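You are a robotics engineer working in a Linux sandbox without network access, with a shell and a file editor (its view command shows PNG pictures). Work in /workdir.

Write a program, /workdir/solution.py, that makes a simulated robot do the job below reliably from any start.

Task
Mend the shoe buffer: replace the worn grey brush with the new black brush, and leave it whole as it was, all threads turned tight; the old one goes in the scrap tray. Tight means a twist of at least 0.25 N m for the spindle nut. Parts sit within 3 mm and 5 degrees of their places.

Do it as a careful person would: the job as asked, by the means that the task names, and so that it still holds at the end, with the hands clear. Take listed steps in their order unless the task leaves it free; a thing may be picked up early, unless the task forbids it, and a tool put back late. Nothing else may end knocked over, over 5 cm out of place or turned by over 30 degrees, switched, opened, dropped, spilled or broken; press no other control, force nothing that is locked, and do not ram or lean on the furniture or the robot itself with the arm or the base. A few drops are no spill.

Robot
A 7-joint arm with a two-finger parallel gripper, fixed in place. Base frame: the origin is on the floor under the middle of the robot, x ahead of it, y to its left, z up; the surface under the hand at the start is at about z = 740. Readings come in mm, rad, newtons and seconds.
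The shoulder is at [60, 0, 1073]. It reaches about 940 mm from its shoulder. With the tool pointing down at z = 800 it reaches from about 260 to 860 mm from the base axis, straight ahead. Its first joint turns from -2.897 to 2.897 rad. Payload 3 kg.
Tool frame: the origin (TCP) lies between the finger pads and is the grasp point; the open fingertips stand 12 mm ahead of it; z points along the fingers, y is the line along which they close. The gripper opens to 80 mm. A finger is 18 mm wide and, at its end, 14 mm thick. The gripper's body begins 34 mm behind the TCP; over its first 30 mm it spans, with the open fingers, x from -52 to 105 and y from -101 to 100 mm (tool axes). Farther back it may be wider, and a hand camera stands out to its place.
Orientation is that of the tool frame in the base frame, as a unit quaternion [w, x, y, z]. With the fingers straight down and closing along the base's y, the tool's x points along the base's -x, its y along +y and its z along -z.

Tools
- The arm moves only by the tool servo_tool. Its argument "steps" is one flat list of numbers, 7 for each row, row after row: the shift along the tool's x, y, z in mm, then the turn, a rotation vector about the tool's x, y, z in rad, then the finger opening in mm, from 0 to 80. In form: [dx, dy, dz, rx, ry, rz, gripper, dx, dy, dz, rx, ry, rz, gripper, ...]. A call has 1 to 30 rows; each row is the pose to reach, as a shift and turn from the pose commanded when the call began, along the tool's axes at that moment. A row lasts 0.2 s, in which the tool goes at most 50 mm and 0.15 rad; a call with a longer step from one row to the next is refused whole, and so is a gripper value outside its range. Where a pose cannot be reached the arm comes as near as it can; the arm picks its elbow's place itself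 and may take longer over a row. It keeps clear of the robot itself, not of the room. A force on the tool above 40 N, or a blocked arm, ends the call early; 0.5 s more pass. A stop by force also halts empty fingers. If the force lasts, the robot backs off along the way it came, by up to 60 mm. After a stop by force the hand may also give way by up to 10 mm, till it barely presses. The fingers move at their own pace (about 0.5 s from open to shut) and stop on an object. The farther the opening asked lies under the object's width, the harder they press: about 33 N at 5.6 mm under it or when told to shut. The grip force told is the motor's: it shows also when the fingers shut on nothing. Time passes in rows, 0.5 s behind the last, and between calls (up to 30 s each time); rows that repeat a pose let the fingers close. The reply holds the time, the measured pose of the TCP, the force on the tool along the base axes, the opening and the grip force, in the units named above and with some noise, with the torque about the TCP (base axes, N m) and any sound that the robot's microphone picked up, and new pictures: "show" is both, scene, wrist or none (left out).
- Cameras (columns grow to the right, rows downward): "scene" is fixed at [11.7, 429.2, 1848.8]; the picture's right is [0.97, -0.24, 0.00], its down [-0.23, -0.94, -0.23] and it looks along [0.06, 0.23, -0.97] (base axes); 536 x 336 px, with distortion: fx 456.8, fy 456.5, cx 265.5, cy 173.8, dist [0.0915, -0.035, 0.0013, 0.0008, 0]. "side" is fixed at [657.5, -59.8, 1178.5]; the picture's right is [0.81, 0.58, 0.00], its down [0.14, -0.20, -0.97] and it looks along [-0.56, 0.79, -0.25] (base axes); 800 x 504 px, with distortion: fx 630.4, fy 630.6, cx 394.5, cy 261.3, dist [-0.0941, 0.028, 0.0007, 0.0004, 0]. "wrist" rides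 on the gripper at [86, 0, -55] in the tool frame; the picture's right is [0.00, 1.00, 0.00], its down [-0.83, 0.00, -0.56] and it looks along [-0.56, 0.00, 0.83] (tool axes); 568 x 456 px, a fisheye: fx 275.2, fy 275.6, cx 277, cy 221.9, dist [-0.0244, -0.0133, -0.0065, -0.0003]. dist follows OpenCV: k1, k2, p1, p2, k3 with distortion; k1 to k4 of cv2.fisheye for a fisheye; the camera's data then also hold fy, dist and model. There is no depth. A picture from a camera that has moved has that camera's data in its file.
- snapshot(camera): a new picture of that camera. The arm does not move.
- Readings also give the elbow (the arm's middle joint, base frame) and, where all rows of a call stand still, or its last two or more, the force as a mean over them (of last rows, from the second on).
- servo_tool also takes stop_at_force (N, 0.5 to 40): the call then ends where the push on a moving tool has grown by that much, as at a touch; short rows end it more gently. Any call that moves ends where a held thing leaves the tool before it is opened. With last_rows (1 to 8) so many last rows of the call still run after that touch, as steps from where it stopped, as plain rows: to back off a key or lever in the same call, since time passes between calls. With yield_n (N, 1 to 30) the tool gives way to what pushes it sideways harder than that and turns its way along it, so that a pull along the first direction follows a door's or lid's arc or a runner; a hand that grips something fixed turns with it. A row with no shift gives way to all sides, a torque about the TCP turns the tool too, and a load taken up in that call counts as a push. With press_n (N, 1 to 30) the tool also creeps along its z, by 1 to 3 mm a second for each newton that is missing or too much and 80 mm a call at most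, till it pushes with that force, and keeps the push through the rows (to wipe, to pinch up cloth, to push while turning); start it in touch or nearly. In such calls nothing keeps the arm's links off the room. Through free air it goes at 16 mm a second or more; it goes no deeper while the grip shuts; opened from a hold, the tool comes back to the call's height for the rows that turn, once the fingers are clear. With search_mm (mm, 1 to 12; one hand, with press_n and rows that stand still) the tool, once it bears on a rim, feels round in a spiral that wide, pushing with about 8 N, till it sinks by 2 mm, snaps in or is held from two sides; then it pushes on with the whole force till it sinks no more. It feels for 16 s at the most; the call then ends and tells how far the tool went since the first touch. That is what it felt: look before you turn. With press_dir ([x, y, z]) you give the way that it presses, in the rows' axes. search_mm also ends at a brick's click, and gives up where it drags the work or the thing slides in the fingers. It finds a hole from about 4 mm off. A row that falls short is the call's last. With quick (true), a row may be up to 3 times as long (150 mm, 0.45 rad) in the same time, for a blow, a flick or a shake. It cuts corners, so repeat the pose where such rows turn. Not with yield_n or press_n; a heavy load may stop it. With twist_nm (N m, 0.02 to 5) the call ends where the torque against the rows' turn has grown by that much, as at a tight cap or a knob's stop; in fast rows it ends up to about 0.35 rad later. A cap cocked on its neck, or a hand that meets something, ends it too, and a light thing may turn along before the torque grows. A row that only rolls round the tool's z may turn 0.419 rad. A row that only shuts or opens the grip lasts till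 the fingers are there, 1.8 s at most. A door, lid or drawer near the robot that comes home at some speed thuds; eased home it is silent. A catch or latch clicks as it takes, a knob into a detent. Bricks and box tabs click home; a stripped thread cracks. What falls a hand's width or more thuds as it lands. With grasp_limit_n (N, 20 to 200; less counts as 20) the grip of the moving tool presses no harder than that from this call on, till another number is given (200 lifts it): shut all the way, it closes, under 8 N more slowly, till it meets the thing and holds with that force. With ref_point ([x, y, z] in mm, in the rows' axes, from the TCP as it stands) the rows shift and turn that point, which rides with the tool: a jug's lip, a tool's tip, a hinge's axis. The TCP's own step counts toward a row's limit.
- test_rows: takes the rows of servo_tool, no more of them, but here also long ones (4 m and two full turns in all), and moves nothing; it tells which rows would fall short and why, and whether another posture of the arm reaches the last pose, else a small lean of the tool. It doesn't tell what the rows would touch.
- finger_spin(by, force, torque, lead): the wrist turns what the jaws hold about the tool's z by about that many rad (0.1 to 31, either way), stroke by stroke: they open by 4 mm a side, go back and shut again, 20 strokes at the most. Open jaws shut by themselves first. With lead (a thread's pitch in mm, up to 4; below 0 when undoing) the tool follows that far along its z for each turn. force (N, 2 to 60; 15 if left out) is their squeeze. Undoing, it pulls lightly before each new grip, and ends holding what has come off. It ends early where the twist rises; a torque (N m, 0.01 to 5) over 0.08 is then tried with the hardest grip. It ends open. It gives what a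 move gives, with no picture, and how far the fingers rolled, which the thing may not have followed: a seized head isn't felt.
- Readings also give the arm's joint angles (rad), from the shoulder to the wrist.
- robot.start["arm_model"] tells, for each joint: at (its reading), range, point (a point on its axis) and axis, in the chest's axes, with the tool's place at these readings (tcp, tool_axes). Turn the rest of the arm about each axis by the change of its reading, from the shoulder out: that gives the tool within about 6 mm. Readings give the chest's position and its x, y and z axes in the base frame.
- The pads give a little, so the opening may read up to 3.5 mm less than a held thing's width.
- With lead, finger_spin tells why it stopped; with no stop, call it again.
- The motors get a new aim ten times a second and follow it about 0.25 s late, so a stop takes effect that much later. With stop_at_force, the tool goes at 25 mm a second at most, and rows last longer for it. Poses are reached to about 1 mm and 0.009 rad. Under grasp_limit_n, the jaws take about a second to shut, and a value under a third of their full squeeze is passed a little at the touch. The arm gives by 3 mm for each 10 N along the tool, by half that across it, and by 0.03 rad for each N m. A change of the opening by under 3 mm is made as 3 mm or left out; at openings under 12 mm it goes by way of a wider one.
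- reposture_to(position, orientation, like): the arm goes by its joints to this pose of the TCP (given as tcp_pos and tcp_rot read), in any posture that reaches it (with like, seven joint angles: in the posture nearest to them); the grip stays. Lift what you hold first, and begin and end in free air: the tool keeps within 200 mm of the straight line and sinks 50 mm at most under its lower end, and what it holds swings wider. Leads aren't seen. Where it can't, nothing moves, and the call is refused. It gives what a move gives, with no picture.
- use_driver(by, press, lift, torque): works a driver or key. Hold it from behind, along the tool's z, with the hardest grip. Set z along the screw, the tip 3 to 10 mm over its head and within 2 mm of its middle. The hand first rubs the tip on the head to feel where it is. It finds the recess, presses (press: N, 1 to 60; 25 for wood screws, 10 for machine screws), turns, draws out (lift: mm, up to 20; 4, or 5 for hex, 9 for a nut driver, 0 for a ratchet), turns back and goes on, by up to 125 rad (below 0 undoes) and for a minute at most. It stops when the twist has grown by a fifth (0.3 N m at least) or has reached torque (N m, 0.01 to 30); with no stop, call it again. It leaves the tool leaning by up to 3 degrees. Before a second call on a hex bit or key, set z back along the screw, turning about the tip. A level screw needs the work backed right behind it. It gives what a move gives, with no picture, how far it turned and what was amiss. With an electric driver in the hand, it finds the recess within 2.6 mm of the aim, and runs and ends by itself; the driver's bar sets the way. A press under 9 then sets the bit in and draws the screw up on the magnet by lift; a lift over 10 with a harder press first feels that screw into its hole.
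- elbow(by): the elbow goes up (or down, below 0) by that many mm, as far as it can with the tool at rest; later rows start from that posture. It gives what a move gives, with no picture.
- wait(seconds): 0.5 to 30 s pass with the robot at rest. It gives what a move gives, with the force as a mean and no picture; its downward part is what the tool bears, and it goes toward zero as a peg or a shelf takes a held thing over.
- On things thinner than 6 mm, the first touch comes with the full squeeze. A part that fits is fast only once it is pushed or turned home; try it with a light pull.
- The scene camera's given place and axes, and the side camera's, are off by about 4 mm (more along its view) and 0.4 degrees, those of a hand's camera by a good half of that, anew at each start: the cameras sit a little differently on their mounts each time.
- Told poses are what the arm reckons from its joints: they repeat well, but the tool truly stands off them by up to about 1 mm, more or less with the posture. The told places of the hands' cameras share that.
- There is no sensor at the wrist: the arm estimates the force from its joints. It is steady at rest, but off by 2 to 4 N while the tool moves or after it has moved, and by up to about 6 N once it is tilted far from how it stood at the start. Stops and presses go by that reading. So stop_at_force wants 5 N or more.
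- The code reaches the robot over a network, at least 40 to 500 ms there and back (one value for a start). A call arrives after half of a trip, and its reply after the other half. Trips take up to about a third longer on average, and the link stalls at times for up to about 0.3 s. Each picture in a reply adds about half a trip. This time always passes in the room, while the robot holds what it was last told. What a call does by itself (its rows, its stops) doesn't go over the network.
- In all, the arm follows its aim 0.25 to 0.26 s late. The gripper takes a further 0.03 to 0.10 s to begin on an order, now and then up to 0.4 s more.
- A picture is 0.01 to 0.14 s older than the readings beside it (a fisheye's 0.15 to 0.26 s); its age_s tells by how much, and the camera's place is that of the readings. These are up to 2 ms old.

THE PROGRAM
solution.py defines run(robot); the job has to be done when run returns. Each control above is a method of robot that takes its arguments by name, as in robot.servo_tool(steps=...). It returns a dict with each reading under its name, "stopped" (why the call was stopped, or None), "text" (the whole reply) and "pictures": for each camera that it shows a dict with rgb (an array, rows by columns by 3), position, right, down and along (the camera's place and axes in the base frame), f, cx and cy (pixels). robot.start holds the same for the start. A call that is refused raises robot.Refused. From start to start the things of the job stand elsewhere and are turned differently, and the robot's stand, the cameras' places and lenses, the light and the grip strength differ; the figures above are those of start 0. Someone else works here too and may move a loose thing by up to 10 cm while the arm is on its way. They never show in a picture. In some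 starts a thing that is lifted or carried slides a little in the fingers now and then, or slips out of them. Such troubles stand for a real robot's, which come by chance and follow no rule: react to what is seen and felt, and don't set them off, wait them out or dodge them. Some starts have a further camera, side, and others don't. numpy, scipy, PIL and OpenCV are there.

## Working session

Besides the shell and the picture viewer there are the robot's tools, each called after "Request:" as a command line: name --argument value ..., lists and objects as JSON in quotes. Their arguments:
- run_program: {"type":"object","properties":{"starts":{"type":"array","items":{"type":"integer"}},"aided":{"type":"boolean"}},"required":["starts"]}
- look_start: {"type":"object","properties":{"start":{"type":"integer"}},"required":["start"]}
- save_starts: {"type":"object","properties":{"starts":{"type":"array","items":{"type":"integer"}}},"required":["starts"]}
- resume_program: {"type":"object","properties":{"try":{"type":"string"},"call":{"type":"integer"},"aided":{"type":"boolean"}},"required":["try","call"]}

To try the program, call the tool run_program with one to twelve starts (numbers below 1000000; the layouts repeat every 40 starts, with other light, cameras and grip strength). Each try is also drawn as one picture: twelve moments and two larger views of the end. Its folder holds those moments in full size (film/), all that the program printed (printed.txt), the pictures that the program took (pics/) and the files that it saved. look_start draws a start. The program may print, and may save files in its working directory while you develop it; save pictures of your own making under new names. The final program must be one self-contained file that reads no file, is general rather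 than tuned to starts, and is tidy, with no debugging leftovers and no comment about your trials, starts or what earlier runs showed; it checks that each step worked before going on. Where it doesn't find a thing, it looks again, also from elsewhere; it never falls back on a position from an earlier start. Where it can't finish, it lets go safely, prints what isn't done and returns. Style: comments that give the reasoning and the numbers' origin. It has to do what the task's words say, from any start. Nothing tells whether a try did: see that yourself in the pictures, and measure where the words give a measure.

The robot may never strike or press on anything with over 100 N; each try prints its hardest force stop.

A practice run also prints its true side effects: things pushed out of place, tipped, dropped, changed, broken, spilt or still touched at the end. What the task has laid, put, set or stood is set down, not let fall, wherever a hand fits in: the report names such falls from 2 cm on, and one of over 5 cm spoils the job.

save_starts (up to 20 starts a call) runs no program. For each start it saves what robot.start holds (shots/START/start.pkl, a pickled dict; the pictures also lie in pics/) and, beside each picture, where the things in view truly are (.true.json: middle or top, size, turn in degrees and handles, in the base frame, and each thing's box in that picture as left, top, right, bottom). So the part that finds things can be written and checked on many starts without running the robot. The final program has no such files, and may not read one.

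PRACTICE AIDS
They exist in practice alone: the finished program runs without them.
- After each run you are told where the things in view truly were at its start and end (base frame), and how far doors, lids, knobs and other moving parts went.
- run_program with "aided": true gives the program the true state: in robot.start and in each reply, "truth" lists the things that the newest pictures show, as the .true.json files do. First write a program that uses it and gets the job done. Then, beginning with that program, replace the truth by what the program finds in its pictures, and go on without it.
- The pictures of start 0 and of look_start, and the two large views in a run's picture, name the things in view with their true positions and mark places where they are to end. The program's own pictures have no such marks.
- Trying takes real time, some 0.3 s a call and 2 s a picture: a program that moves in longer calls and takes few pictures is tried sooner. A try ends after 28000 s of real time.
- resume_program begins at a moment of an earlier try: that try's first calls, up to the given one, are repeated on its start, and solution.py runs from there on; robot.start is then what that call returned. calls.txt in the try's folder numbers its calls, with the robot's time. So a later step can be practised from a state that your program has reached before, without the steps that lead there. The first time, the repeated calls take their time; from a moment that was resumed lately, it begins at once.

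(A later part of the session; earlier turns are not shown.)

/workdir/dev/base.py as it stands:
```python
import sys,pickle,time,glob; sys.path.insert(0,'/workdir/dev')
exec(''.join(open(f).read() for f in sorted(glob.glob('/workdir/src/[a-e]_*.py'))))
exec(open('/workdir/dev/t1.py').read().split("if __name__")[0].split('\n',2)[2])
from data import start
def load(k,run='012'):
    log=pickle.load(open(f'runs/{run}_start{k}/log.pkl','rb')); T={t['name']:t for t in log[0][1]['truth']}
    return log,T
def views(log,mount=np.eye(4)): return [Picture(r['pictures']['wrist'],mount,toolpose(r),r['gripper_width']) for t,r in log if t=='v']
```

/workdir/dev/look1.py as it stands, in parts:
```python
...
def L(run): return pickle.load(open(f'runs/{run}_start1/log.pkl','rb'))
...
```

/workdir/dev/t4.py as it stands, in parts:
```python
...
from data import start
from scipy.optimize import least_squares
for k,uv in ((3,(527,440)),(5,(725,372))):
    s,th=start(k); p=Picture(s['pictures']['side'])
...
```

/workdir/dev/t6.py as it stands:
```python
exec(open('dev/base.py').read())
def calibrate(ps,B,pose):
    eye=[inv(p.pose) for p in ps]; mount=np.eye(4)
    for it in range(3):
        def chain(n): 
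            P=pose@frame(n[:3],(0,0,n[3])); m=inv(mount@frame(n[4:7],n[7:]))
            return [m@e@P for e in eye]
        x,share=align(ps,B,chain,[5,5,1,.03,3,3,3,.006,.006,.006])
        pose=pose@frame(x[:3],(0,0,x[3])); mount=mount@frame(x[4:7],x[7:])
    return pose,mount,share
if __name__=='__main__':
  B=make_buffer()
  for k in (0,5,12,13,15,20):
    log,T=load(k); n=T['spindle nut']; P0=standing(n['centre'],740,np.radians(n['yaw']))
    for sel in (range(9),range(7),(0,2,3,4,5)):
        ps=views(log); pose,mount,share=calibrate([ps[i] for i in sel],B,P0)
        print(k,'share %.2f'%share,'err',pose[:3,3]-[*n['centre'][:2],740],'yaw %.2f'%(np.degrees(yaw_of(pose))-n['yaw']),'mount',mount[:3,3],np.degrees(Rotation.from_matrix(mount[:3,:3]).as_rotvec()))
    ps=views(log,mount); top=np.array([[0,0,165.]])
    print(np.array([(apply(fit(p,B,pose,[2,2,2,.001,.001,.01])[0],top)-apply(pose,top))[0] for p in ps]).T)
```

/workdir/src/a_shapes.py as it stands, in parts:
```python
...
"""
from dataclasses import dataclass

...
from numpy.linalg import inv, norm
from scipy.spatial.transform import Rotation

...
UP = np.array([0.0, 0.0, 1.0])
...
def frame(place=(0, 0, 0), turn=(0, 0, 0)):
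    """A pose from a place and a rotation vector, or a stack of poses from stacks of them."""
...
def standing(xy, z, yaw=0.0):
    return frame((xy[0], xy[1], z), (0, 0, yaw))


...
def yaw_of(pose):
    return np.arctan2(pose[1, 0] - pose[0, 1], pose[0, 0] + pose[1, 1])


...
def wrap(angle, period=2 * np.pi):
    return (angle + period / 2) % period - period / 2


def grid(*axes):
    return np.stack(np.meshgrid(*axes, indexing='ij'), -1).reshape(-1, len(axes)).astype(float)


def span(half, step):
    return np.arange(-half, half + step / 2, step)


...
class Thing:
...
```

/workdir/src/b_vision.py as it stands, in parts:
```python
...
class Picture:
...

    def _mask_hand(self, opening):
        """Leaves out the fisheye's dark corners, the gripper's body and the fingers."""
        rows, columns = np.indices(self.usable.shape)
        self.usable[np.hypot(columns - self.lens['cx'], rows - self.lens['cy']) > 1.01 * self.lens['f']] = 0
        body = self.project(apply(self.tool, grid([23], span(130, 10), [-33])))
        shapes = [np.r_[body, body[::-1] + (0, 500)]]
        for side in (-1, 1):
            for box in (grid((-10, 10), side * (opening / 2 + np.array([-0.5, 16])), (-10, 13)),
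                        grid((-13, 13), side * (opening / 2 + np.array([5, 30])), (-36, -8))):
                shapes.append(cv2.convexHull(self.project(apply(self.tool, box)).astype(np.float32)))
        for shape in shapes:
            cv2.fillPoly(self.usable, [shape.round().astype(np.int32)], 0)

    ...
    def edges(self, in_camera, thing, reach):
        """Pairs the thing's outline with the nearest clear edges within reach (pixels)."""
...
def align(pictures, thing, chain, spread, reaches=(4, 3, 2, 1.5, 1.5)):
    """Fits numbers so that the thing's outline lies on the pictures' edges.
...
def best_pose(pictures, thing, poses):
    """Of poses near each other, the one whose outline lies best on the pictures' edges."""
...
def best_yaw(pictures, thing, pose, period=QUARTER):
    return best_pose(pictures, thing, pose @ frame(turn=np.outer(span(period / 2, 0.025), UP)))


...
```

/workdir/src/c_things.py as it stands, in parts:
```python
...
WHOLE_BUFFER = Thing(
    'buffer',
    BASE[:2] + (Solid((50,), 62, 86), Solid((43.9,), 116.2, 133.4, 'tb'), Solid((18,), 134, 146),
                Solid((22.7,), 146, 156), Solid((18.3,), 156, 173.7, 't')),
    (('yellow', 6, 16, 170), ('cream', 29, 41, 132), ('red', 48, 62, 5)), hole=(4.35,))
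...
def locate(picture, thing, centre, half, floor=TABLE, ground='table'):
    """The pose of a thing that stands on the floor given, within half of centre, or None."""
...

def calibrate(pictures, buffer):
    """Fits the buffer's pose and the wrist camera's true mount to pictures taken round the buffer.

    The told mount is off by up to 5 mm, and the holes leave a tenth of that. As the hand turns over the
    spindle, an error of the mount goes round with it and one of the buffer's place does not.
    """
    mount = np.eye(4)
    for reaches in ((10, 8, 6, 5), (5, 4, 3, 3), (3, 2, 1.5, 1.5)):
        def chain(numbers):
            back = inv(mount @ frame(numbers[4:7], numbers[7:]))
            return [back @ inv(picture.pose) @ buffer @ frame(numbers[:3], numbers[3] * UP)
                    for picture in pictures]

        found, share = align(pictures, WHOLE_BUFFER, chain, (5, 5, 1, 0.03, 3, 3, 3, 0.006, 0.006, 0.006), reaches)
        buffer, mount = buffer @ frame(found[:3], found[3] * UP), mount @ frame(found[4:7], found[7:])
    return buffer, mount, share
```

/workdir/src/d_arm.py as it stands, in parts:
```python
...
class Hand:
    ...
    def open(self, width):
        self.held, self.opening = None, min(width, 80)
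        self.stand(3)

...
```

View /workdir/runs/012_start0/film.png

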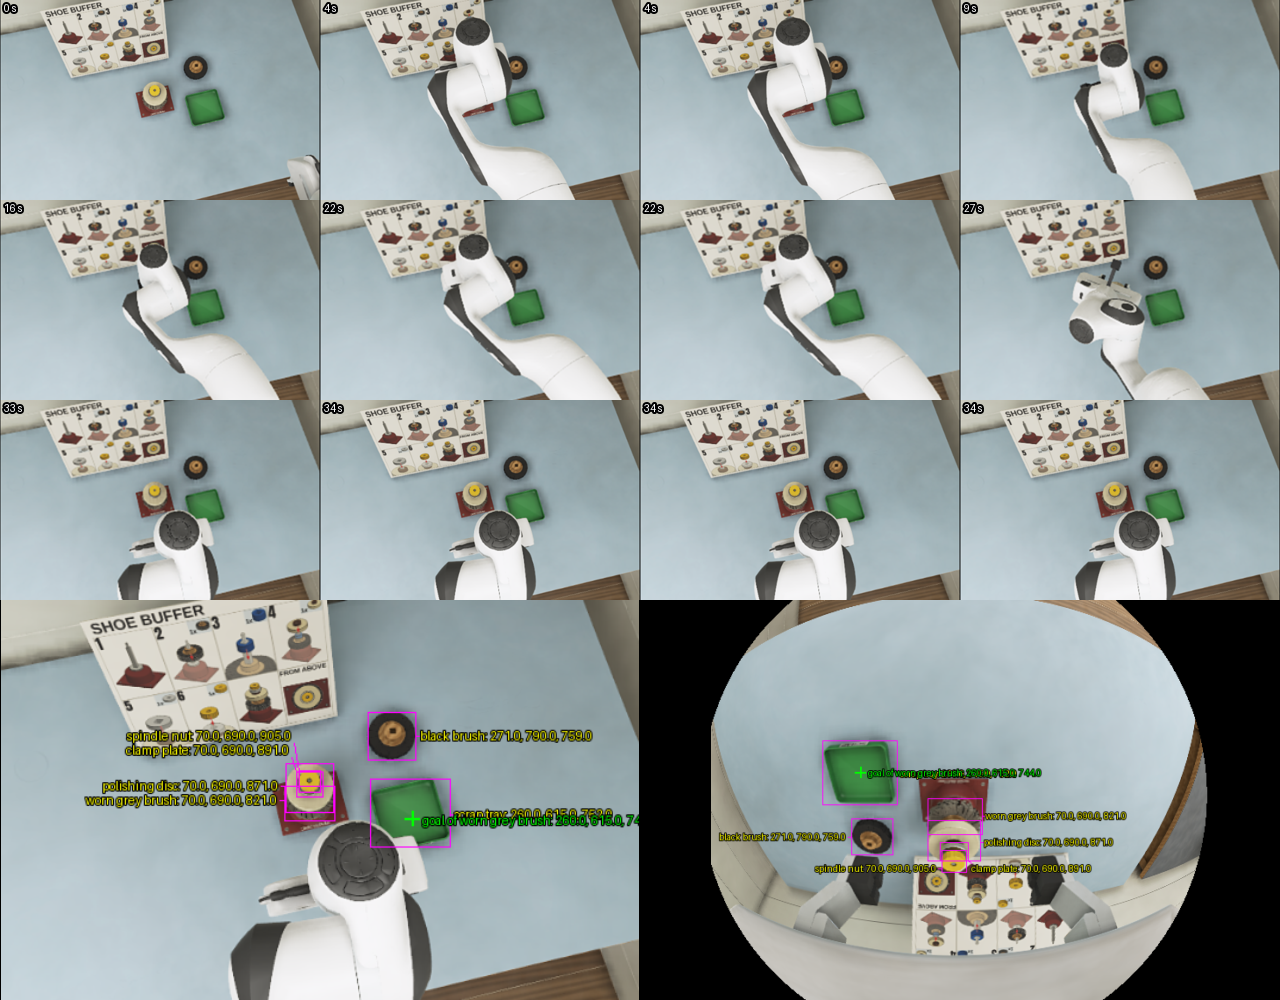

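```bash
cd /workdir; cat dev/t1.py; cat dev/data.py; cat dev/t5.py; cat dev/t7.py; ls runs/012_start0/pics; cat runs/012_start0/printed.txt; cat runs/012_start0/calls.txt
```

```text
import sys; sys.path.insert(0,'dev')
exec(open('src/a_shapes.py').read()+open('src/b_vision.py').read())
from look1 import L
from mont import mont
np.set_printoptions(precision=2,suppress=True,linewidth=200)
def toolpose(r):
    T=np.eye(4); q=r['tcp_rot']; T[:3,:3]=Rotation.from_quat([*q[1:],q[0]]).as_matrix(); T[:3,3]=r['tcp_pos']; return T
def pic(run,tag,k=0,mount=np.eye(4)):
    r=[r for t,r in L(run) if t==tag and 'wrist' in r.get('pictures',{})][k]
    return Picture(r['pictures']['wrist'],mount,toolpose(r),r['gripper_width'])
def draw(p,thing,pose,half=90,s=3):
    M=inv(p.pose)@pose
    pts,found,across,w=p.edges(M,thing,1.5); at=p.pixels(apply(M,pts))
    c=p.pixels(apply(M,np.array([[0,0,thing.height*0.7]])))[0]
    A=np.array([[s,0,(half-c[0])*s],[0,s,(half-c[1])*s]])
    im=p.lens['rgb'].astype(np.float32)*(0.6+0.4*p.usable[...,None])
    im=cv2.warpAffine(im.astype(np.uint8),A,(2*half*s,2*half*s),flags=cv2.INTER_CUBIC)
    for a,f,ww in zip(at,found,w):
        ok=norm(a-f)<1 and ww>.3
        cv2.circle(im,tuple(((a@A[:,:2].T+A[:,2])*16).round().astype(int)),20,(0,255,0) if ok else (255,0,255),-1,cv2.LINE_AA,4)
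    return im
def resid(ps,thing,poses):
    out={}
    for p,pose in zip(ps,poses):
        M=inv(p.pose)@pose
        pts,found,across,w=p.edges(M,thing,2.5); at=p.pixels(apply(M,pts))
        rad=np.c_[pts[:,:2],0*pts[:,0]]; r=norm(rad,axis=1); rad/=r[:,None]
        g=((p.pixels(apply(M,pts+rad))-at)*across).sum(1); gz=((p.pixels(apply(M,pts+[0,0,1]))-at)*across).sum(1); d=((found-at)*across).sum(1)
        for P,a,b,c,ww,rr in zip(pts,g,gz,d,w,r):
            if ww>.3: out.setdefault((round(P[2],1),'hole' if rr<9 else ('box' if rr>53 else round(rr,1)))+((('x' if abs(abs(P[0])-thing.solids[0].half[0])<.01 else 'y'),) if rr>53 else ()),[]).append((a,b,c))
    for k,v in sorted(out.items(),key=str):
        v=np.array(v); w=np.ones(len(v))
        for _ in range(6):
            x=np.linalg.solve(v[:,:2].T*w@v[:,:2]+np.diag([.1,3]),v[:,:2].T*w@v[:,2]); e=v[:,2]-v[:,:2]@x; w=1/(1+(e/.5)**2)
        print('   ',k,len(v),'dr,dz',x,'mad',np.median(abs(e)).round(2))
if __name__=='__main__':
    B=Thing('b',(Solid((67.5,55),0,5,'t'),Solid((47,),5,50),Solid((50,),62,86),Solid((43.7,),116,131.7,'tb'),Solid((18,),132,146),Solid((22.7,),146,155.7,'t'),Solid((18.4,),156,173.8,'t')),hole=(4.5,))
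    ps=[pic('003',t) for t in ('over','over2','over3','at','after spin')]
    ims=[draw(p,B,standing((640,230),740,-QUARTER),140,2) for p in ps]
    mont(ims,3,'view/m.png')
import pickle, json, glob, numpy as np
def start(i):
    s=pickle.load(open(f'/workdir/shots/{i}/start.pkl','rb')); th={}
    for f in glob.glob(f'/workdir/shots/{i}/pics/*.true.json'):
        for t in json.load(open(f))['things']: th[t['name']]=t
    return s,th
exec(open('dev/base.py').read())
ims=[]
for k in range(40):
    s,th=start(k); p=Picture(s['pictures']['scene']); t0=time.time(); line=f'{k:2d} '
    for thing,name in ((make_buffer(),'spindle nut'),(make_brush('','black'),'black brush'),(make_tray(),'scrap')):
        f=sightings(p,thing,np.array([300,100.]),800); t=th.get(name); c=np.array((t.get('centre') or t['top'])[:2]) if t else np.zeros(2)
        line+='| %.2f %.2f err %4.0f '%(f[0][0],f[1][0],norm(f[0][1]-c))
    t1=time.time(); b=np.array(th['spindle nut']['centre'][:2]); lf,m=find_leaflet([p],b,np.arctan2(b[1],b[0]-60))
    foot=inv(standing(b,740,np.radians(th['spindle nut']['yaw'])))@lf.pose@frame((0,-151,0))
    print(line,'card %.2f'%m,foot[:2,3].round(),np.degrees(np.arctan2(foot[1,0],foot[0,0])).round(),'%.1f %.1f'%(t1-t0,time.time()-t1))
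    im=s['pictures']['scene']['rgb'].copy(); cv2.polylines(im,[p.project(apply(lf.pose,np.array([[-207,-151,0],[207,-151,0],[207,151,0],[-207,151,0.]]))).round().astype(np.int32)],True,(255,0,255),2); ims.append(im)
mont(ims,6,'view/m.png',0.55)
exec(open('dev/t6.py').read().split("if __name__")[0])
B=make_buffer(); P0=standing((640,230),740,-QUARTER)
pose,mount,share=calibrate([pic('003',t) for t in ('over','over2','over3','at','after spin')],B,P0); print(pose[:3,3],mount[:3,3],share)
nut,plate,disc,spacer=make_stack(); old=make_brush('worn grey brush','grey'); new=make_brush('black brush','black'); tray=make_tray()
ims=[]
def truth(run,tag,name,k=0):
    r=[r for t,r in L(run) if t==tag and 'wrist' in r.get('pictures',{})][k]
    t=[t for t in r['truth'] if t['name']==name][0]; return t
for run,tag,th in (('006','off nut',nut),('006','off plate',plate),('006','off disc',disc),('008','off',spacer),('008','at brush',new),('003','over',new),('003','over',tray),('006','off disc',nut),('006','off disc',plate),('008','over',spacer)):
    p=pic(run,tag,0,mount); t=truth(run,tag,th.name if th is not tray else 'scrap'); c=np.array((t.get('centre') or t['top'])[:2]); t0=time.time()
    print(tag,th.name,[(round(float(s),2),(x-c).round()) for s,x in sightings(p,th,c+7,130)])
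    P=locate(p,th,c+7,130)
    if P is None: print('   none'); continue
    print('   ',P[:3,3]-[*c,740],'yaw %.1f'%wrap(np.degrees(yaw_of(P))-t['yaw'],90),'share %.2f'%fit(p,th,P,[.1,.1,.1,.001,.001,.001])[1],'%.1fs'%(time.time()-t0)); resid([p],th,[P]); ims.append(draw(p,th,P,70,3))
for run,tag,th in (('006','lift nut',nut),('006','lift plate',plate),('006','above plate',plate),('006','lift disc',disc),('008','lift spacer',spacer),('008','lift brush',old)):
    p=pic(run,tag,0,mount); t=truth(run,tag,th.name); c=np.array(t['centre']); t0=time.time()
    E=standing(p.tool[:3,3]+2*(th.tilt>0)*p.tool[:3,2]/.707,p.tool[2,3]-th.grip_height,np.radians(t['yaw']))
    P=locate_held(p,th,E)
    if P is None: print(tag,'   none'); P=E
    print(tag,apply(P,np.array([[0,0,th.height/2]]))[0]-c,'yaw %.1f'%wrap(np.degrees(yaw_of(P))-t['yaw'],90),'lean',np.degrees(P[:2,2]),t['tilt'],'in tool',(inv(p.tool)@P)[:3,3],'share %.2f'%fit(p,th,P,[.1,.1,.1,.001,.001,.001])[1],'%.1fs'%(time.time()-t0)); resid([p],th,[P]); ims.append(draw(p,th,P,105,2))
mont(ims,4,'view/m.png')
000_scene.json
000_scene.png
000_side.json
000_side.png
000_wrist.json
000_wrist.png
001_scene.json
001_scene.png
001_wrist.json
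001_wrist.png
002_wrist.json
002_wrist.png
003_wrist.json
003_wrist.png
005_wrist.json
005_wrist.png
006_wrist.json
006_wrist.png
008_wrist.json
008_wrist.png
009_wrist.json
009_wrist.png
011_wrist.json
011_wrist.png
012_wrist.json
012_wrist.png
019_scene.json
019_scene.png
v t 3.8 p [  69.6  689.5 1060.5] yaw 89.1 z [-0. -3.] F [0.4, 0.9, -0.6] M [-0.17, -0.05, 0.06] w 70.0 0.0 
v t 7.5 p [ 69.8 690.7 989.8] yaw -0.8 z [2. 4.] F [0.2, 0.4, 0.6] M [0.0, -0.02, 0.15] w 70.0 0.1 
v t 9.1 p [ 69.8 690.2 940.4] yaw -0.8 z [-4. -2.] F [1.8, 0.3, -0.2] M [-0.02, 0.04, 0.08] w 70.0 0.0 
v t 12.7 p [ 70.4 689.7 939.4] yaw 89.1 z [ 3. -0.] F [1.0, 0.8, 0.7] M [-0.22, 0.06, 0.05] w 70.0 0.0 
v t 16.4 p [ 69.8 689.7 939.8] yaw 179.1 z [2. 4.] F [0.6, 1.9, -0.8] M [-0.22, -0.05, 0.13] w 70.0 0.0 
v t 20.0 p [ 70.3 690.  940.3] yaw 269.5 z [-1. -1.] F [0.7, 0.4, -0.6] M [-0.08, -0.07, 0.07] w 70.0 0.1 
v t 21.6 p [ 69.9 690.1 989.9] yaw 269.0 z [-3.  0.] F [1.3, 1.0, -1.0] M [-0.12, 0.04, 0.07] w 70.0 0.0 
v t 24.4 p [ 69.7 690.4 990.7] yaw 234.1 z [457. 636.] F [0.0, 0.1, 0.4] M [-0.03, 0.02, -0.08] w 70.0 0.1 
v t 26.1 p [ 70.7 689.5 934.6] yaw 234.2 z [464. 634.] F [1.6, 1.1, 0.8] M [-0.19, 0.13, -0.1] w 70.0 0.1 
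[1.065, 0.525, 0.579, 1.927, -1.606, 0.644, -1.267] [126.0, 213.2, 1312.0]
home t 29.3 p [  67.7  479.9 1098. ] yaw 234.4 z [456. 640.] F [-0.2, 2.4, -0.1] M [-0.29, 0.01, -0.35] w 70.0 0.1 
[1.11, -0.487, 0.466, 2.658, -0.723, 0.353, -1.876] [-9.8, -58.1, 1387.1]
rep t 32.6 p [  66.7  479.9 1099.5] yaw 89.0 z [ 1. -1.] F [0.4, 0.6, -1.5] M [-0.05, -0.14, 0.08] w 70.0 0.1 
[np.float64(1.5563045877293966), -0.2, 0, 2.0, 0, 1.1, 0] clock: 32.6
tcp_pos: [66.7, 479.9, 1099.5]
tcp_rot: [0.0, -0.701, 0.713, -0.001]
contact_force: [0.4, 0.6, -1.5]
moment: [-0.05, -0.14, 0.08]
gripper_width: 70.0
gripper_force: 0.1
joint angles: [1.477, -0.223, 0.075, 2.243, 0.017, 1.122, -0.012]
elbow: [55.0, 11.1, 1399.1]
chest position: [-0.1, -0.0, 1072.9]
chest axes: [[1.0, 0.0, 0.0], [0.0, 1.0, 0.0], [0.0, 0.0, 1.0]]
rep t 33.9 p [  67.1  480.1 1099.6] yaw 89.2 z [ 1. -1.] F [1.7, 0.4, -0.8] M [-0.03, 0.08, 0.01] w 70.0 0.0 
[np.float64(1.0563045877293966), -0.2, 0.6, 2.0, 0, 1.1, 0] clock: 33.9
tcp_pos: [67.1, 480.1, 1099.6]
tcp_rot: [0.0, -0.702, 0.712, -0.001]
contact_force: [1.7, 0.4, -0.8]
moment: [-0.03, 0.08, 0.01]
gripper_width: 70.0
gripper_force: 0.0
joint angles: [1.162, -0.241, 0.37, 2.243, 0.093, 1.126, -0.075]
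elbow: [32.1, 11.2, 1398.0]
chest position: [-0.1, -0.0, 1072.9]
chest axes: [[1.0, 0.0, 0.0], [0.0, 1.0, 0.0], [0.0, 0.0, 1.0]]
1 3.8 s servo_tool
2 7.5 s servo_tool
3 9.1 s servo_tool
4 12.7 s servo_tool
5 16.4 s servo_tool
6 20.0 s servo_tool
7 21.6 s servo_tool
8 24.4 s servo_tool
9 26.1 s servo_tool
10 27.3 s servo_tool
11 29.3 s servo_tool
12 32.6 s reposture_to
13 33.9 s reposture_to
14 34.0 s snapshot
```

```bash
cd /workdir; python - <<'E'
import re
s=open('src/c_things.py').read()
i=s.index('def calibrate')
s=s[:i]+'''def calibrate(pictures, buffer):
    """Fits the buffer's pose and the wrist camera's true mount to pictures taken round the buffer.

    The told mount is off by up to 6 mm, and the holes leave a tenth of that. As the hand turns over the
    spindle, an error of the mount goes round with it and one of the buffer's place does not.
    Returns both poses and the share of the outline that then lies on edges.
    """
    # A first guess: where the round parts seem to be in each picture alone, split into the two errors.
    stack = Thing('stack', WHOLE_BUFFER.solids[1:], hole=WHOLE_BUFFER.hole)
    cube = frame(grid(span(12, 1.5), span(12, 1.5), span(9, 1.5))) @ buffer
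    seeming = np.concatenate([(best_pose([picture], stack, cube) - buffer)[:3, 3] for picture in pictures])
    effect = np.concatenate([np.c_[np.eye(3, 2), -picture.pose[:3, :3]] for picture in pictures])
    errors = least_squares(lambda errors: effect @ errors - seeming, np.zeros(5), loss='soft_l1').x
    buffer, mount = frame((*errors[:2], 0)) @ buffer, frame(errors[2:])
    for reaches in ((5, 4, 3, 2), (3, 2, 1.5, 1.5)):
        views = [picture.remounted(mount) for picture in pictures]
        buffer = best_yaw(views, WHOLE_BUFFER, buffer, np.pi)

        def chain(numbers):
            return [inv(view.pose @ frame(numbers[4:7], numbers[7:])) @ buffer @ frame(numbers[:3], numbers[3] * UP)
                    for view in views]

        found, share = align(views, WHOLE_BUFFER, chain, (3, 3, 1, 0.03, 3, 3, 3, 0.006, 0.006, 0.006), reaches)
        buffer, mount = buffer @ frame(found[:3], found[3] * UP), mount @ frame(found[4:7], found[7:])
    return buffer, mount, share
'''
open('src/c_things.py','w').write(s)
s=open('src/a_shapes.py').read()
s=s.replace("from dataclasses","from copy import copy\nfrom dataclasses").replace("from scipy.spatial","from scipy.optimize import least_squares\nfrom scipy.spatial")
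open('src/a_shapes.py','w').write(s)
s=open('src/b_vision.py').read()
s=s.replace('''    def _mask_hand(self, opening):''','''    def remounted(self, change):
        other = copy(self)
        other.pose = self.pose @ change
        return other

    def _mask_hand(self, opening):''')
open('src/b_vision.py','w').write(s)
E
cat > dev/t8.py <<'E'
exec(open('dev/base.py').read())
rng=np.random.default_rng(0)
for k in (0,5,12,13,15,20):
    log,T=load(k)
    n=T['spindle nut']; P0=standing(n['centre'],740,np.radians(n['yaw'])); res=[]
    for trial in range(6):
        m=frame(rng.normal(0,2.5,3),rng.normal(0,.004,3)); ps=views(log,m); ps=[ps[i] for i in (0,2,3,4,5,8)]
        P=locate(ps[0],WHOLE_BUFFER,np.array(n['centre'][:2])+20,100,ground=None)
        if P is None: print(k,'none'); continue
        t0=time.time(); pose,mount,share=calibrate(ps,P)
        print(k,m[:3,3],(P-P0)[:3,3],'%.1f'%wrap(np.degrees(yaw_of(P))-n['yaw'],180),'share %.2f'%share,pose[:3,3]-P0[:3,3],'%.2f'%wrap(np.degrees(yaw_of(pose))-n['yaw'],180),(m@mount)[:3,3],'%.1fs'%(time.time()-t0))
E
python dev/t8.py
```

```text
0 [ 0.31 -0.33  1.6 ] [ 1.16  0.   -0.5 ] -1.2 share 0.81 [ 1.4   0.58 -0.26] -0.30 [-0.52  1.21 -2.47] 1.2s
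0 [ 3.26  2.37 -1.76] [-1.35  3.36  0.11] 0.0 share 0.81 [ 1.53  0.51 -0.25] -0.28 [-0.51  1.23 -2.47] 1.1s
0 [-5.81 -0.55 -3.11] [ 7.7  -0.65 -0.  ] 0.1 share 0.82 [ 1.56  0.51 -0.24] -0.32 [-0.48  1.23 -2.47] 1.1s
0 [ 1.03  2.61 -0.32] [ 0.72  1.12 -0.16] -0.3 share 0.81 [ 1.47  0.36 -0.27] -0.27 [-0.52  1.18 -2.44] 1.1s
0 [ 2.26  0.24 -1.86] [-0.64  0.9  -0.13] -0.3 share 0.81 [ 1.48  0.57 -0.26] -0.29 [-0.5   1.23 -2.47] 1.1s
0 [-2.52 -0.52 -0.4 ] [ 3.26 -1.13 -0.42] -0.8 share 0.81 [ 1.34  0.51 -0.28] -0.30 [-0.55  1.18 -2.45] 1.3s
5 [-1.63 -0.32  1.96] [-2.44 -3.2  -0.41] 1.9 share 0.83 [-0.43 -0.51  0.55] -0.11 [-0.49  2.13 -5.71] 1.4s
5 [3.36 1.95 0.66] [-3.01  5.33 -0.34] -1.2 share 0.83 [-0.34 -0.44  0.57] -0.11 [-0.49  2.15 -5.72] 1.8s
5 [4.5  3.29 0.89] [-0.43  6.57 -0.54] 0.3 share 0.83 [-0.14 -0.34  0.65] -0.12 [-0.45  2.15 -5.81] 1.9s
5 [-3.22  0.99  1.07] [ 0.51 -3.73 -0.51] 1.4 share 0.83 [-0.32 -0.51  0.56] -0.08 [-0.54  2.16 -5.72] 1.8s
5 none
5 [3.96 3.3  1.58] [ 0.85  6.77 -0.46] 0.4 share 0.83 [-0.08 -0.33  0.67] -0.12 [-0.44  2.13 -5.84] 1.6s
12 [ 2.51 -1.54  4.56] [-1.46 -1.6  -0.64] 0.5 share 0.82 [-0.46  0.19 -0.52] -0.08 [3.22 1.65 1.99] 1.8s
12 [0.12 5.01 0.47] [ 3.62 -2.02  0.64] 0.2 share 0.82 [-0.72 -0.29 -0.64] 0.16 [3.08 1.62 2.09] 1.8s
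12 [-3.19  1.58  1.45] [ 0.94 -7.14  0.09] -0.5 share 0.82 [-0.8  -0.19 -0.66] 0.07 [3.22 1.54 2.11] 1.9s
12 [-0.72  3.94 -1.08] [ 2.18 -2.4   0.68] -0.4 share 0.81 [-0.81 -0.09 -0.65] 0.07 [3.19 1.5  2.12] 2.1s
12 [ 0.4  -1.46 -3.35] [-2.98 -3.96  0.54] -0.4 share 0.82 [-0.73  0.13 -0.58] -0.01 [3.2  1.5  2.05] 1.7s
12 [-0.41 -2.69  2.18] [-1.25 -5.27 -0.48] 0.1 share 0.82 [-0.45  0.15 -0.52] -0.05 [3.17 1.65 1.98] 1.8s
13 [-5.63  0.97 -1.45] [-0.02 -2.51  0.6 ] -0.4 share 0.83 [-0.99  1.7  -0.9 ] -0.16 [-0.61 -1.66  2.12] 2.0s
13 [ 1.74 -1.9   3.55] [-4.02  5.56 -0.39] -0.2 share 0.82 [-0.86  2.09 -0.87] -0.23 [-0.65 -1.73  2.12] 1.9s
13 [1.97 2.11 0.19] [1.35 5.32 0.5 ] -0.0 share 0.84 [-0.88  1.64 -0.87] -0.08 [-0.7  -1.61  2.09] 2.0s
13 [-3.56  0.65 -1.42] [ 0.53 -1.29  0.58] -0.3 share 0.84 [-0.95  1.59 -0.9 ] -0.17 [-0.57 -1.62  2.11] 2.2s
13 [ 0.9   3.31 -0.03] [-0.1   6.2   0.46] -0.5 share 0.82 [-0.98  2.02 -0.92] -0.21 [-0.71 -1.75  2.17] 1.8s
13 [-5.91  3.07  0.85] [ 2.36 -1.57  0.53] -0.3 share 0.83 [-0.98  1.84 -0.9 ] -0.20 [-0.6  -1.71  2.13] 1.7s
15 [ 0.8  -0.9  -4.75] [-2.87 -0.66  0.21] -0.2 share 0.84 [-0.91  0.47 -1.19] 0.13 [ 2.45 -1.33 -2.78] 1.9s
15 [-0.72  0.21 -2.12] [-1.53 -3.21 -0.11] 0.6 share 0.84 [-0.92  0.29 -1.15] 0.21 [ 2.37 -1.24 -2.82] 1.9s
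15 [ 0.75 -0.27 -2.96] [ 1.13 -1.67 -0.  ] 0.1 share 0.83 [-0.57  0.45 -1.2 ] 0.06 [ 2.48 -1.33 -2.8 ] 1.9s
15 [-1.33 -0.59  4.54] [-1.93 -2.93 -0.32] 3.0 share 0.83 [-0.9   0.56 -1.23] 0.14 [ 2.41 -1.37 -2.74] 1.8s
15 [4.12 2.29 2.67] [ 4.27  1.33 -0.53] 1.0 share 0.83 [-0.62  0.65 -1.24] 0.06 [ 2.54 -1.42 -2.76] 1.8s
15 [ 1.53 -0.38 -3.68] [-3.87 -1.36  0.07] 0.1 share 0.83 [-1.24  0.21 -1.19] 0.29 [ 2.35 -1.24 -2.8 ] 1.8s
20 [-0.51 -2.61  1.53] [-3.39 -0.85  0.2 ] -0.4 share 0.81 [ 0.73  1.28 -0.01] -0.02 [ 1.38 -1.05  4.27] 1.8s
20 [-1.19  3.47  0.88] [ 3.33 -1.76  0.64] 63.0 share 0.82 [ 0.71  1.06 -0.01] 0.02 [ 1.33 -0.92  4.23] 1.8s
20 [ 2.72 -0.13 -0.71] [-4.28  0.49  0.77] -0.3 share 0.81 [ 0.52  0.77 -0.03] -0.03 [ 1.45 -0.89  4.23] 1.8s
20 [-1.18  1.47 -1.66] [ 0.48 -2.25  0.68] -1.8 share 0.82 [ 0.61  0.96 -0.01] -0.06 [ 1.52 -0.91  4.23] 2.1s
20 [ 2.02 -1.19  0.41] [-2.13  2.34  0.57] -0.6 share 0.80 [ 0.72  1.31 -0.02] -0.03 [ 1.42 -1.1   4.28] 1.8s
20 none
```

```bash
cd /workdir; cat > /tmp/x.py <<'E'
exec(open('dev/base.py').read())
for run in ('003','004','005','006','007','008','009','010','011'):
    try: log=L(run)
    except Exception as e: print(run,e); continue
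    prev=None
    for t,r in log:
        if 'strokes' in r: print(run,t,prev['joint angles'],prev['tcp_pos'],'->',r['joint angles'],r['tcp_pos'],r['strokes'],r['fingers rolled'],r['clock']-prev['clock'],r['gripper_width'],r['stopped'])
        prev=r
E
python /tmp/x.py; cat dev/e8.py; cat dev/e7.py; cat dev/mont.py; cat dev/look1.py | head -20
```

```text
003 spin [0.182, 0.429, 0.208, 1.927, -0.12, 0.798, 0.073] [640.0, 228.9, 910.0] -> [-0.271, 0.541, 0.703, 1.904, -0.449, 0.86, -2.721] [641.6, 229.5, 910.5] 2 -3.002 10.3 56.9 None
003 after spin [-0.271, 0.541, 0.703, 1.904, -0.449, 0.86, -2.721] [641.6, 229.5, 910.5] -> [-0.271, 0.541, 0.703, 1.904, -0.449, 0.86, -2.721] [641.6, 229.5, 910.5] 2 -3.002 0.0 56.9 None
003 spin [-0.271, 0.541, 0.703, 1.904, -0.449, 0.86, -2.721] [641.6, 229.5, 910.5] -> [-0.372, 0.581, 0.822, 1.904, -0.548, 0.888, -3.536] [640.3, 229.2, 913.8] 5 -13.439 62.099999999999994 56.8 None
003 after spin2 [-0.372, 0.581, 0.822, 1.904, -0.548, 0.888, -3.536] [640.3, 229.2, 913.8] -> [-0.372, 0.581, 0.822, 1.904, -0.548, 0.888, -3.536] [640.3, 229.2, 913.8] 5 -13.439 0.0 56.8 None
004 spin [-0.372, 0.581, 0.822, 1.904, -0.548, 0.888, -3.536] [640.5, 229.3, 914.1] -> [-0.368, 0.579, 0.819, 1.899, -0.534, 0.897, -3.548] [640.8, 229.6, 915.9] 3 -6.283 33.7 56.9 None
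004 after spin [-0.368, 0.579, 0.819, 1.899, -0.534, 0.897, -3.548] [640.8, 229.6, 915.9] -> [-0.368, 0.579, 0.819, 1.899, -0.534, 0.897, -3.548] [640.8, 229.6, 915.9] 3 -6.283 0.0 56.9 None
004 spin [-0.368, 0.579, 0.819, 1.899, -0.534, 0.897, -3.548] [640.8, 229.6, 915.9] -> [-0.363, 0.571, 0.812, 1.902, -0.531, 0.892, -3.545] [640.4, 229.2, 916.9] 3 -6.283 34.29999999999998 56.9 None
004 after spin [-0.363, 0.571, 0.812, 1.902, -0.531, 0.892, -3.545] [640.4, 229.2, 916.9] -> [-0.363, 0.571, 0.812, 1.902, -0.531, 0.892, -3.545] [640.4, 229.2, 916.9] 3 -6.283 0.0 56.9 None
004 spin [-0.363, 0.571, 0.812, 1.902, -0.531, 0.892, -3.545] [640.4, 229.2, 916.9] -> [-0.361, 0.565, 0.81, 1.902, -0.52, 0.894, -3.552] [640.6, 229.1, 918.6] 3 -6.283 33.80000000000001 56.7 None
004 after spin [-0.361, 0.565, 0.81, 1.902, -0.52, 0.894, -3.552] [640.6, 229.1, 918.6] -> [-0.361, 0.565, 0.81, 1.902, -0.52, 0.894, -3.552] [640.6, 229.1, 918.6] 3 -6.283 0.0 56.7 None
004 spin [-0.361, 0.565, 0.81, 1.902, -0.52, 0.894, -3.552] [640.6, 229.1, 918.6] -> [-0.365, 0.553, 0.815, 1.904, -0.511, 0.899, -3.555] [640.2, 229.6, 924.6] 2 -3.142 18.30000000000001 36.7 it has come off its thread and is still held
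004 after spin [-0.365, 0.553, 0.815, 1.904, -0.511, 0.899, -3.555] [640.2, 229.6, 924.6] -> [-0.365, 0.553, 0.815, 1.904, -0.511, 0.899, -3.555] [640.2, 229.6, 924.6] 2 -3.142 0.0 36.7 None
011 spin [-0.314, 0.541, 0.75, 1.909, -0.471, 0.876, -0.504] [640.2, 227.7, 917.0] -> [-0.127, 0.476, 0.543, 1.913, -0.321, 0.838, -0.588] [640.6, 229.4, 915.5] 4 6.283 28.400000000000006 55.5 None
011 after spin [-0.127, 0.476, 0.543, 1.913, -0.321, 0.838, -0.588] [640.6, 229.4, 915.5] -> [-0.127, 0.476, 0.543, 1.913, -0.321, 0.838, -0.588] [640.6, 229.4, 915.5] 4 6.283 0.0 55.5 None
011 spin [-0.127, 0.476, 0.543, 1.913, -0.321, 0.838, -0.588] [640.6, 229.4, 915.5] -> [-0.028, 0.452, 0.429, 1.923, -0.236, 0.812, -0.646] [640.9, 229.1, 914.3] 4 6.283 29.60000000000001 55.5 None
011 after spin [-0.028, 0.452, 0.429, 1.923, -0.236, 0.812, -0.646] [640.9, 229.1, 914.3] -> [-0.028, 0.452, 0.429, 1.923, -0.236, 0.812, -0.646] [640.9, 229.1, 914.3] 4 6.283 0.0 55.5 None
011 spin [-0.028, 0.452, 0.429, 1.923, -0.236, 0.812, -0.646] [640.9, 229.1, 914.3] -> [0.478, 0.424, -0.11, 1.925, 0.079, 0.794, 1.775] [640.8, 229.6, 910.5] 7 18.326 65.19999999999999 55.5 None
011 after spin [0.478, 0.424, -0.11, 1.925, 0.079, 0.794, 1.775] [640.8, 229.6, 910.5] -> [0.478, 0.424, -0.11, 1.925, 0.079, 0.794, 1.775] [640.8, 229.6, 910.5] 7 18.326 0.0 55.5 None
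011 spin [0.478, 0.424, -0.11, 1.925, 0.079, 0.794, 1.775] [640.8, 229.6, 910.5] -> [0.183, 0.428, 0.202, 1.937, -0.112, 0.773, -0.199] [641.2, 229.4, 909.0] 5 8.273 48.19999999999999 55.9 the twist at the wrist rose to the torque asked for
011 after spin [0.183, 0.428, 0.202, 1.937, -0.112, 0.773, -0.199] [641.2, 229.4, 909.0] -> [0.183, 0.428, 0.202, 1.937, -0.112, 0.773, -0.199] [641.2, 229.4, 909.0] 5 8.273 0.0 55.9 None
def extra(a): print('     ', a.r['joint angles'], a.r['text'].split('chest axes')[1].split('\n',1)[1:])
def run(robot):
    a = Arm(robot); a.grip = 0
    S = np.array([640., 230.]); az = np.arctan2(S[1], S[0]-60)
    try:
        a.move([*S, 945], step=5, tag='lift', show='wrist'); tr(a, 'nut')
        a.move([*S, 945], az+0.8, tag='ready'); extra(a)
        a.move([S[0]+0.7, S[1]+0.7, 931], step=5, tag='ready')
        a.move([S[0]+0.7, S[1]+0.7, 910], step=2, stop_at_force=6, tag='down', show='wrist'); tr(a, 'nut')
        if a.p[2] > 922:
            a.take(robot.servo_tool(steps=[0,0,0,0,0,0,0]*3, press_n=8, search_mm=3, show='wrist'), 'search'); a.say('  search'); extra(a); tr(a, 'nut')
        for k in range(8):
            r = a.take(robot.finger_spin(by=6.28 if k < 2 else 31, force=20, lead=1.25, torque=0.5), 'spin'); a.say('spin'); extra(a)
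            a.snap('after spin'); tr(a, 'nut')
            if r['stopped']: break
    finally:
        a.save()
def roll(a, ang, grip, per=0.4, pre=0, post=1, tag='', **kw):
    n = int(np.ceil(abs(ang)/per))
    rows = [[0,0,0,0,0,0,grip]]*pre + [[0,0,0,0,0,ang*k/n,grip] for k in range(1, n+1)]
    rows += [rows[-1]]*post
    a.grip = grip
    a.take(a.robot.servo_tool(steps=[float(v) for r in rows for v in r], **kw), tag)
    if tag: a.say(tag); print('     ', a.r['joint angles'], a.r['text'].split('chest axes')[1].split('\n',1)[1:])
def run(robot):
    a = Arm(robot)
    S = np.array([640., 230.]); az = np.arctan2(S[1], S[0]-60)
    y0 = az - 1.6; ST = 1.5*np.pi
    try:
        a.move([*S, 1000], y0); a.move([*S, 910], y0, grip=52, step=15, tag='at')
        for k in range(9):
            roll(a, -ST, 0, pre=1, tag=f'undo {k}', show='wrist'); tr(a, 'nut')
            if k >= 7:
                z = a.p[2]; a.move([*S, z+6], step=2, stop_at_force=6, tag='pull')
                if not a.r['stopped']: break
            roll(a, ST, 52, pre=1)
            a.move([*S, 910+(k+1)*1.25*.75], y0, tag='re')
        a.move([*S, 945], step=5, tag='lift', show='wrist'); tr(a, 'nut')
        roll(a, ST/2, 0); a.move([*S, 940], y0+ST, tag='ready')
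        a.move([*S, 910], step=2, stop_at_force=6, tag='down', show='wrist'); tr(a, 'nut')
        z = a.p[2]
        for k in range(7):
            roll(a, ST, 0, pre=1, tag=f'do {k}', show='wrist', twist_nm=0.4, **({'press_n': 5} if k == 0 else {})); tr(a, 'nut')
            if a.r['stopped']: break
            roll(a, -ST, 52, pre=1)
            a.move([*S, z-(k+1)*1.25*.75], y0+ST, tag='re')
    finally:
        a.save()
import sys, pickle, numpy as np, cv2
def mont(ims, cols, out, scale=1):
    ims=[cv2.resize(i,None,fx=scale,fy=scale,interpolation=cv2.INTER_CUBIC) for i in ims]
    h=max(i.shape[0] for i in ims); w=max(i.shape[1] for i in ims)
    W=np.zeros((h*((len(ims)+cols-1)//cols),w*cols,3),np.uint8)
    for k,i in enumerate(ims): W[k//cols*h:k//cols*h+i.shape[0],k%cols*w:k%cols*w+i.shape[1]]=i
    cv2.imwrite(out,W[...,::-1])
if __name__=='__main__':
    log=pickle.load(open(sys.argv[1]+'/log.pkl','rb'))
    ims=[]
    for t,r in log[1:]:
        p=r.get('pictures',{}).get('wrist')
        if p is not None:
            im=p['rgb'].copy()
            if len(sys.argv)>2:
                x0,y0,x1,y1=map(int,sys.argv[2].split(',')); im=im[y0:y1,x0:x1].copy()
            cv2.putText(im,t,(3,12),0,0.4,(255,0,255),1); ims.append(im)
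    mont(ims,int(sys.argv[4]) if len(sys.argv)>4 else 3,'view/m.png',float(sys.argv[3]) if len(sys.argv)>3 else 1)
import pickle,sys,cv2,numpy as np
sys.path.insert(0,'dev')
from mont import mont
from cam import *
from scipy.optimize import least_squares
from scipy.spatial.transform import Rotation as Ro
np.set_printoptions(precision=2,suppress=True,linewidth=200)
def L(run): return pickle.load(open(f'runs/{run}_start1/log.pkl','rb'))
def get(run,tag,k=0): return [r for t,r in L(run) if t==tag and 'wrist' in r.get('pictures',{})][k]['pictures']['wrist']
def fix(p,c):
    M=np.array([p['right'],p['down'],p['along']]); q=dict(p); q['position']=p['position']+c[:3]@M
    q['right'],q['down'],q['along']=Ro.from_rotvec(c[3:6]).as_matrix()@M
    return q
def holepx(p,P,r):
    im=ortho(p,P,(1,0,0),(0,1,0),(-r,r),(-r,r),0.1)
    return im
if __name__=='__main__':
    print([ (t,list(r)) for t,r in L('003') if t=='after spin'][0])
    ims=[]
    for t in ('over','over2','over3','at','after spin'):
```

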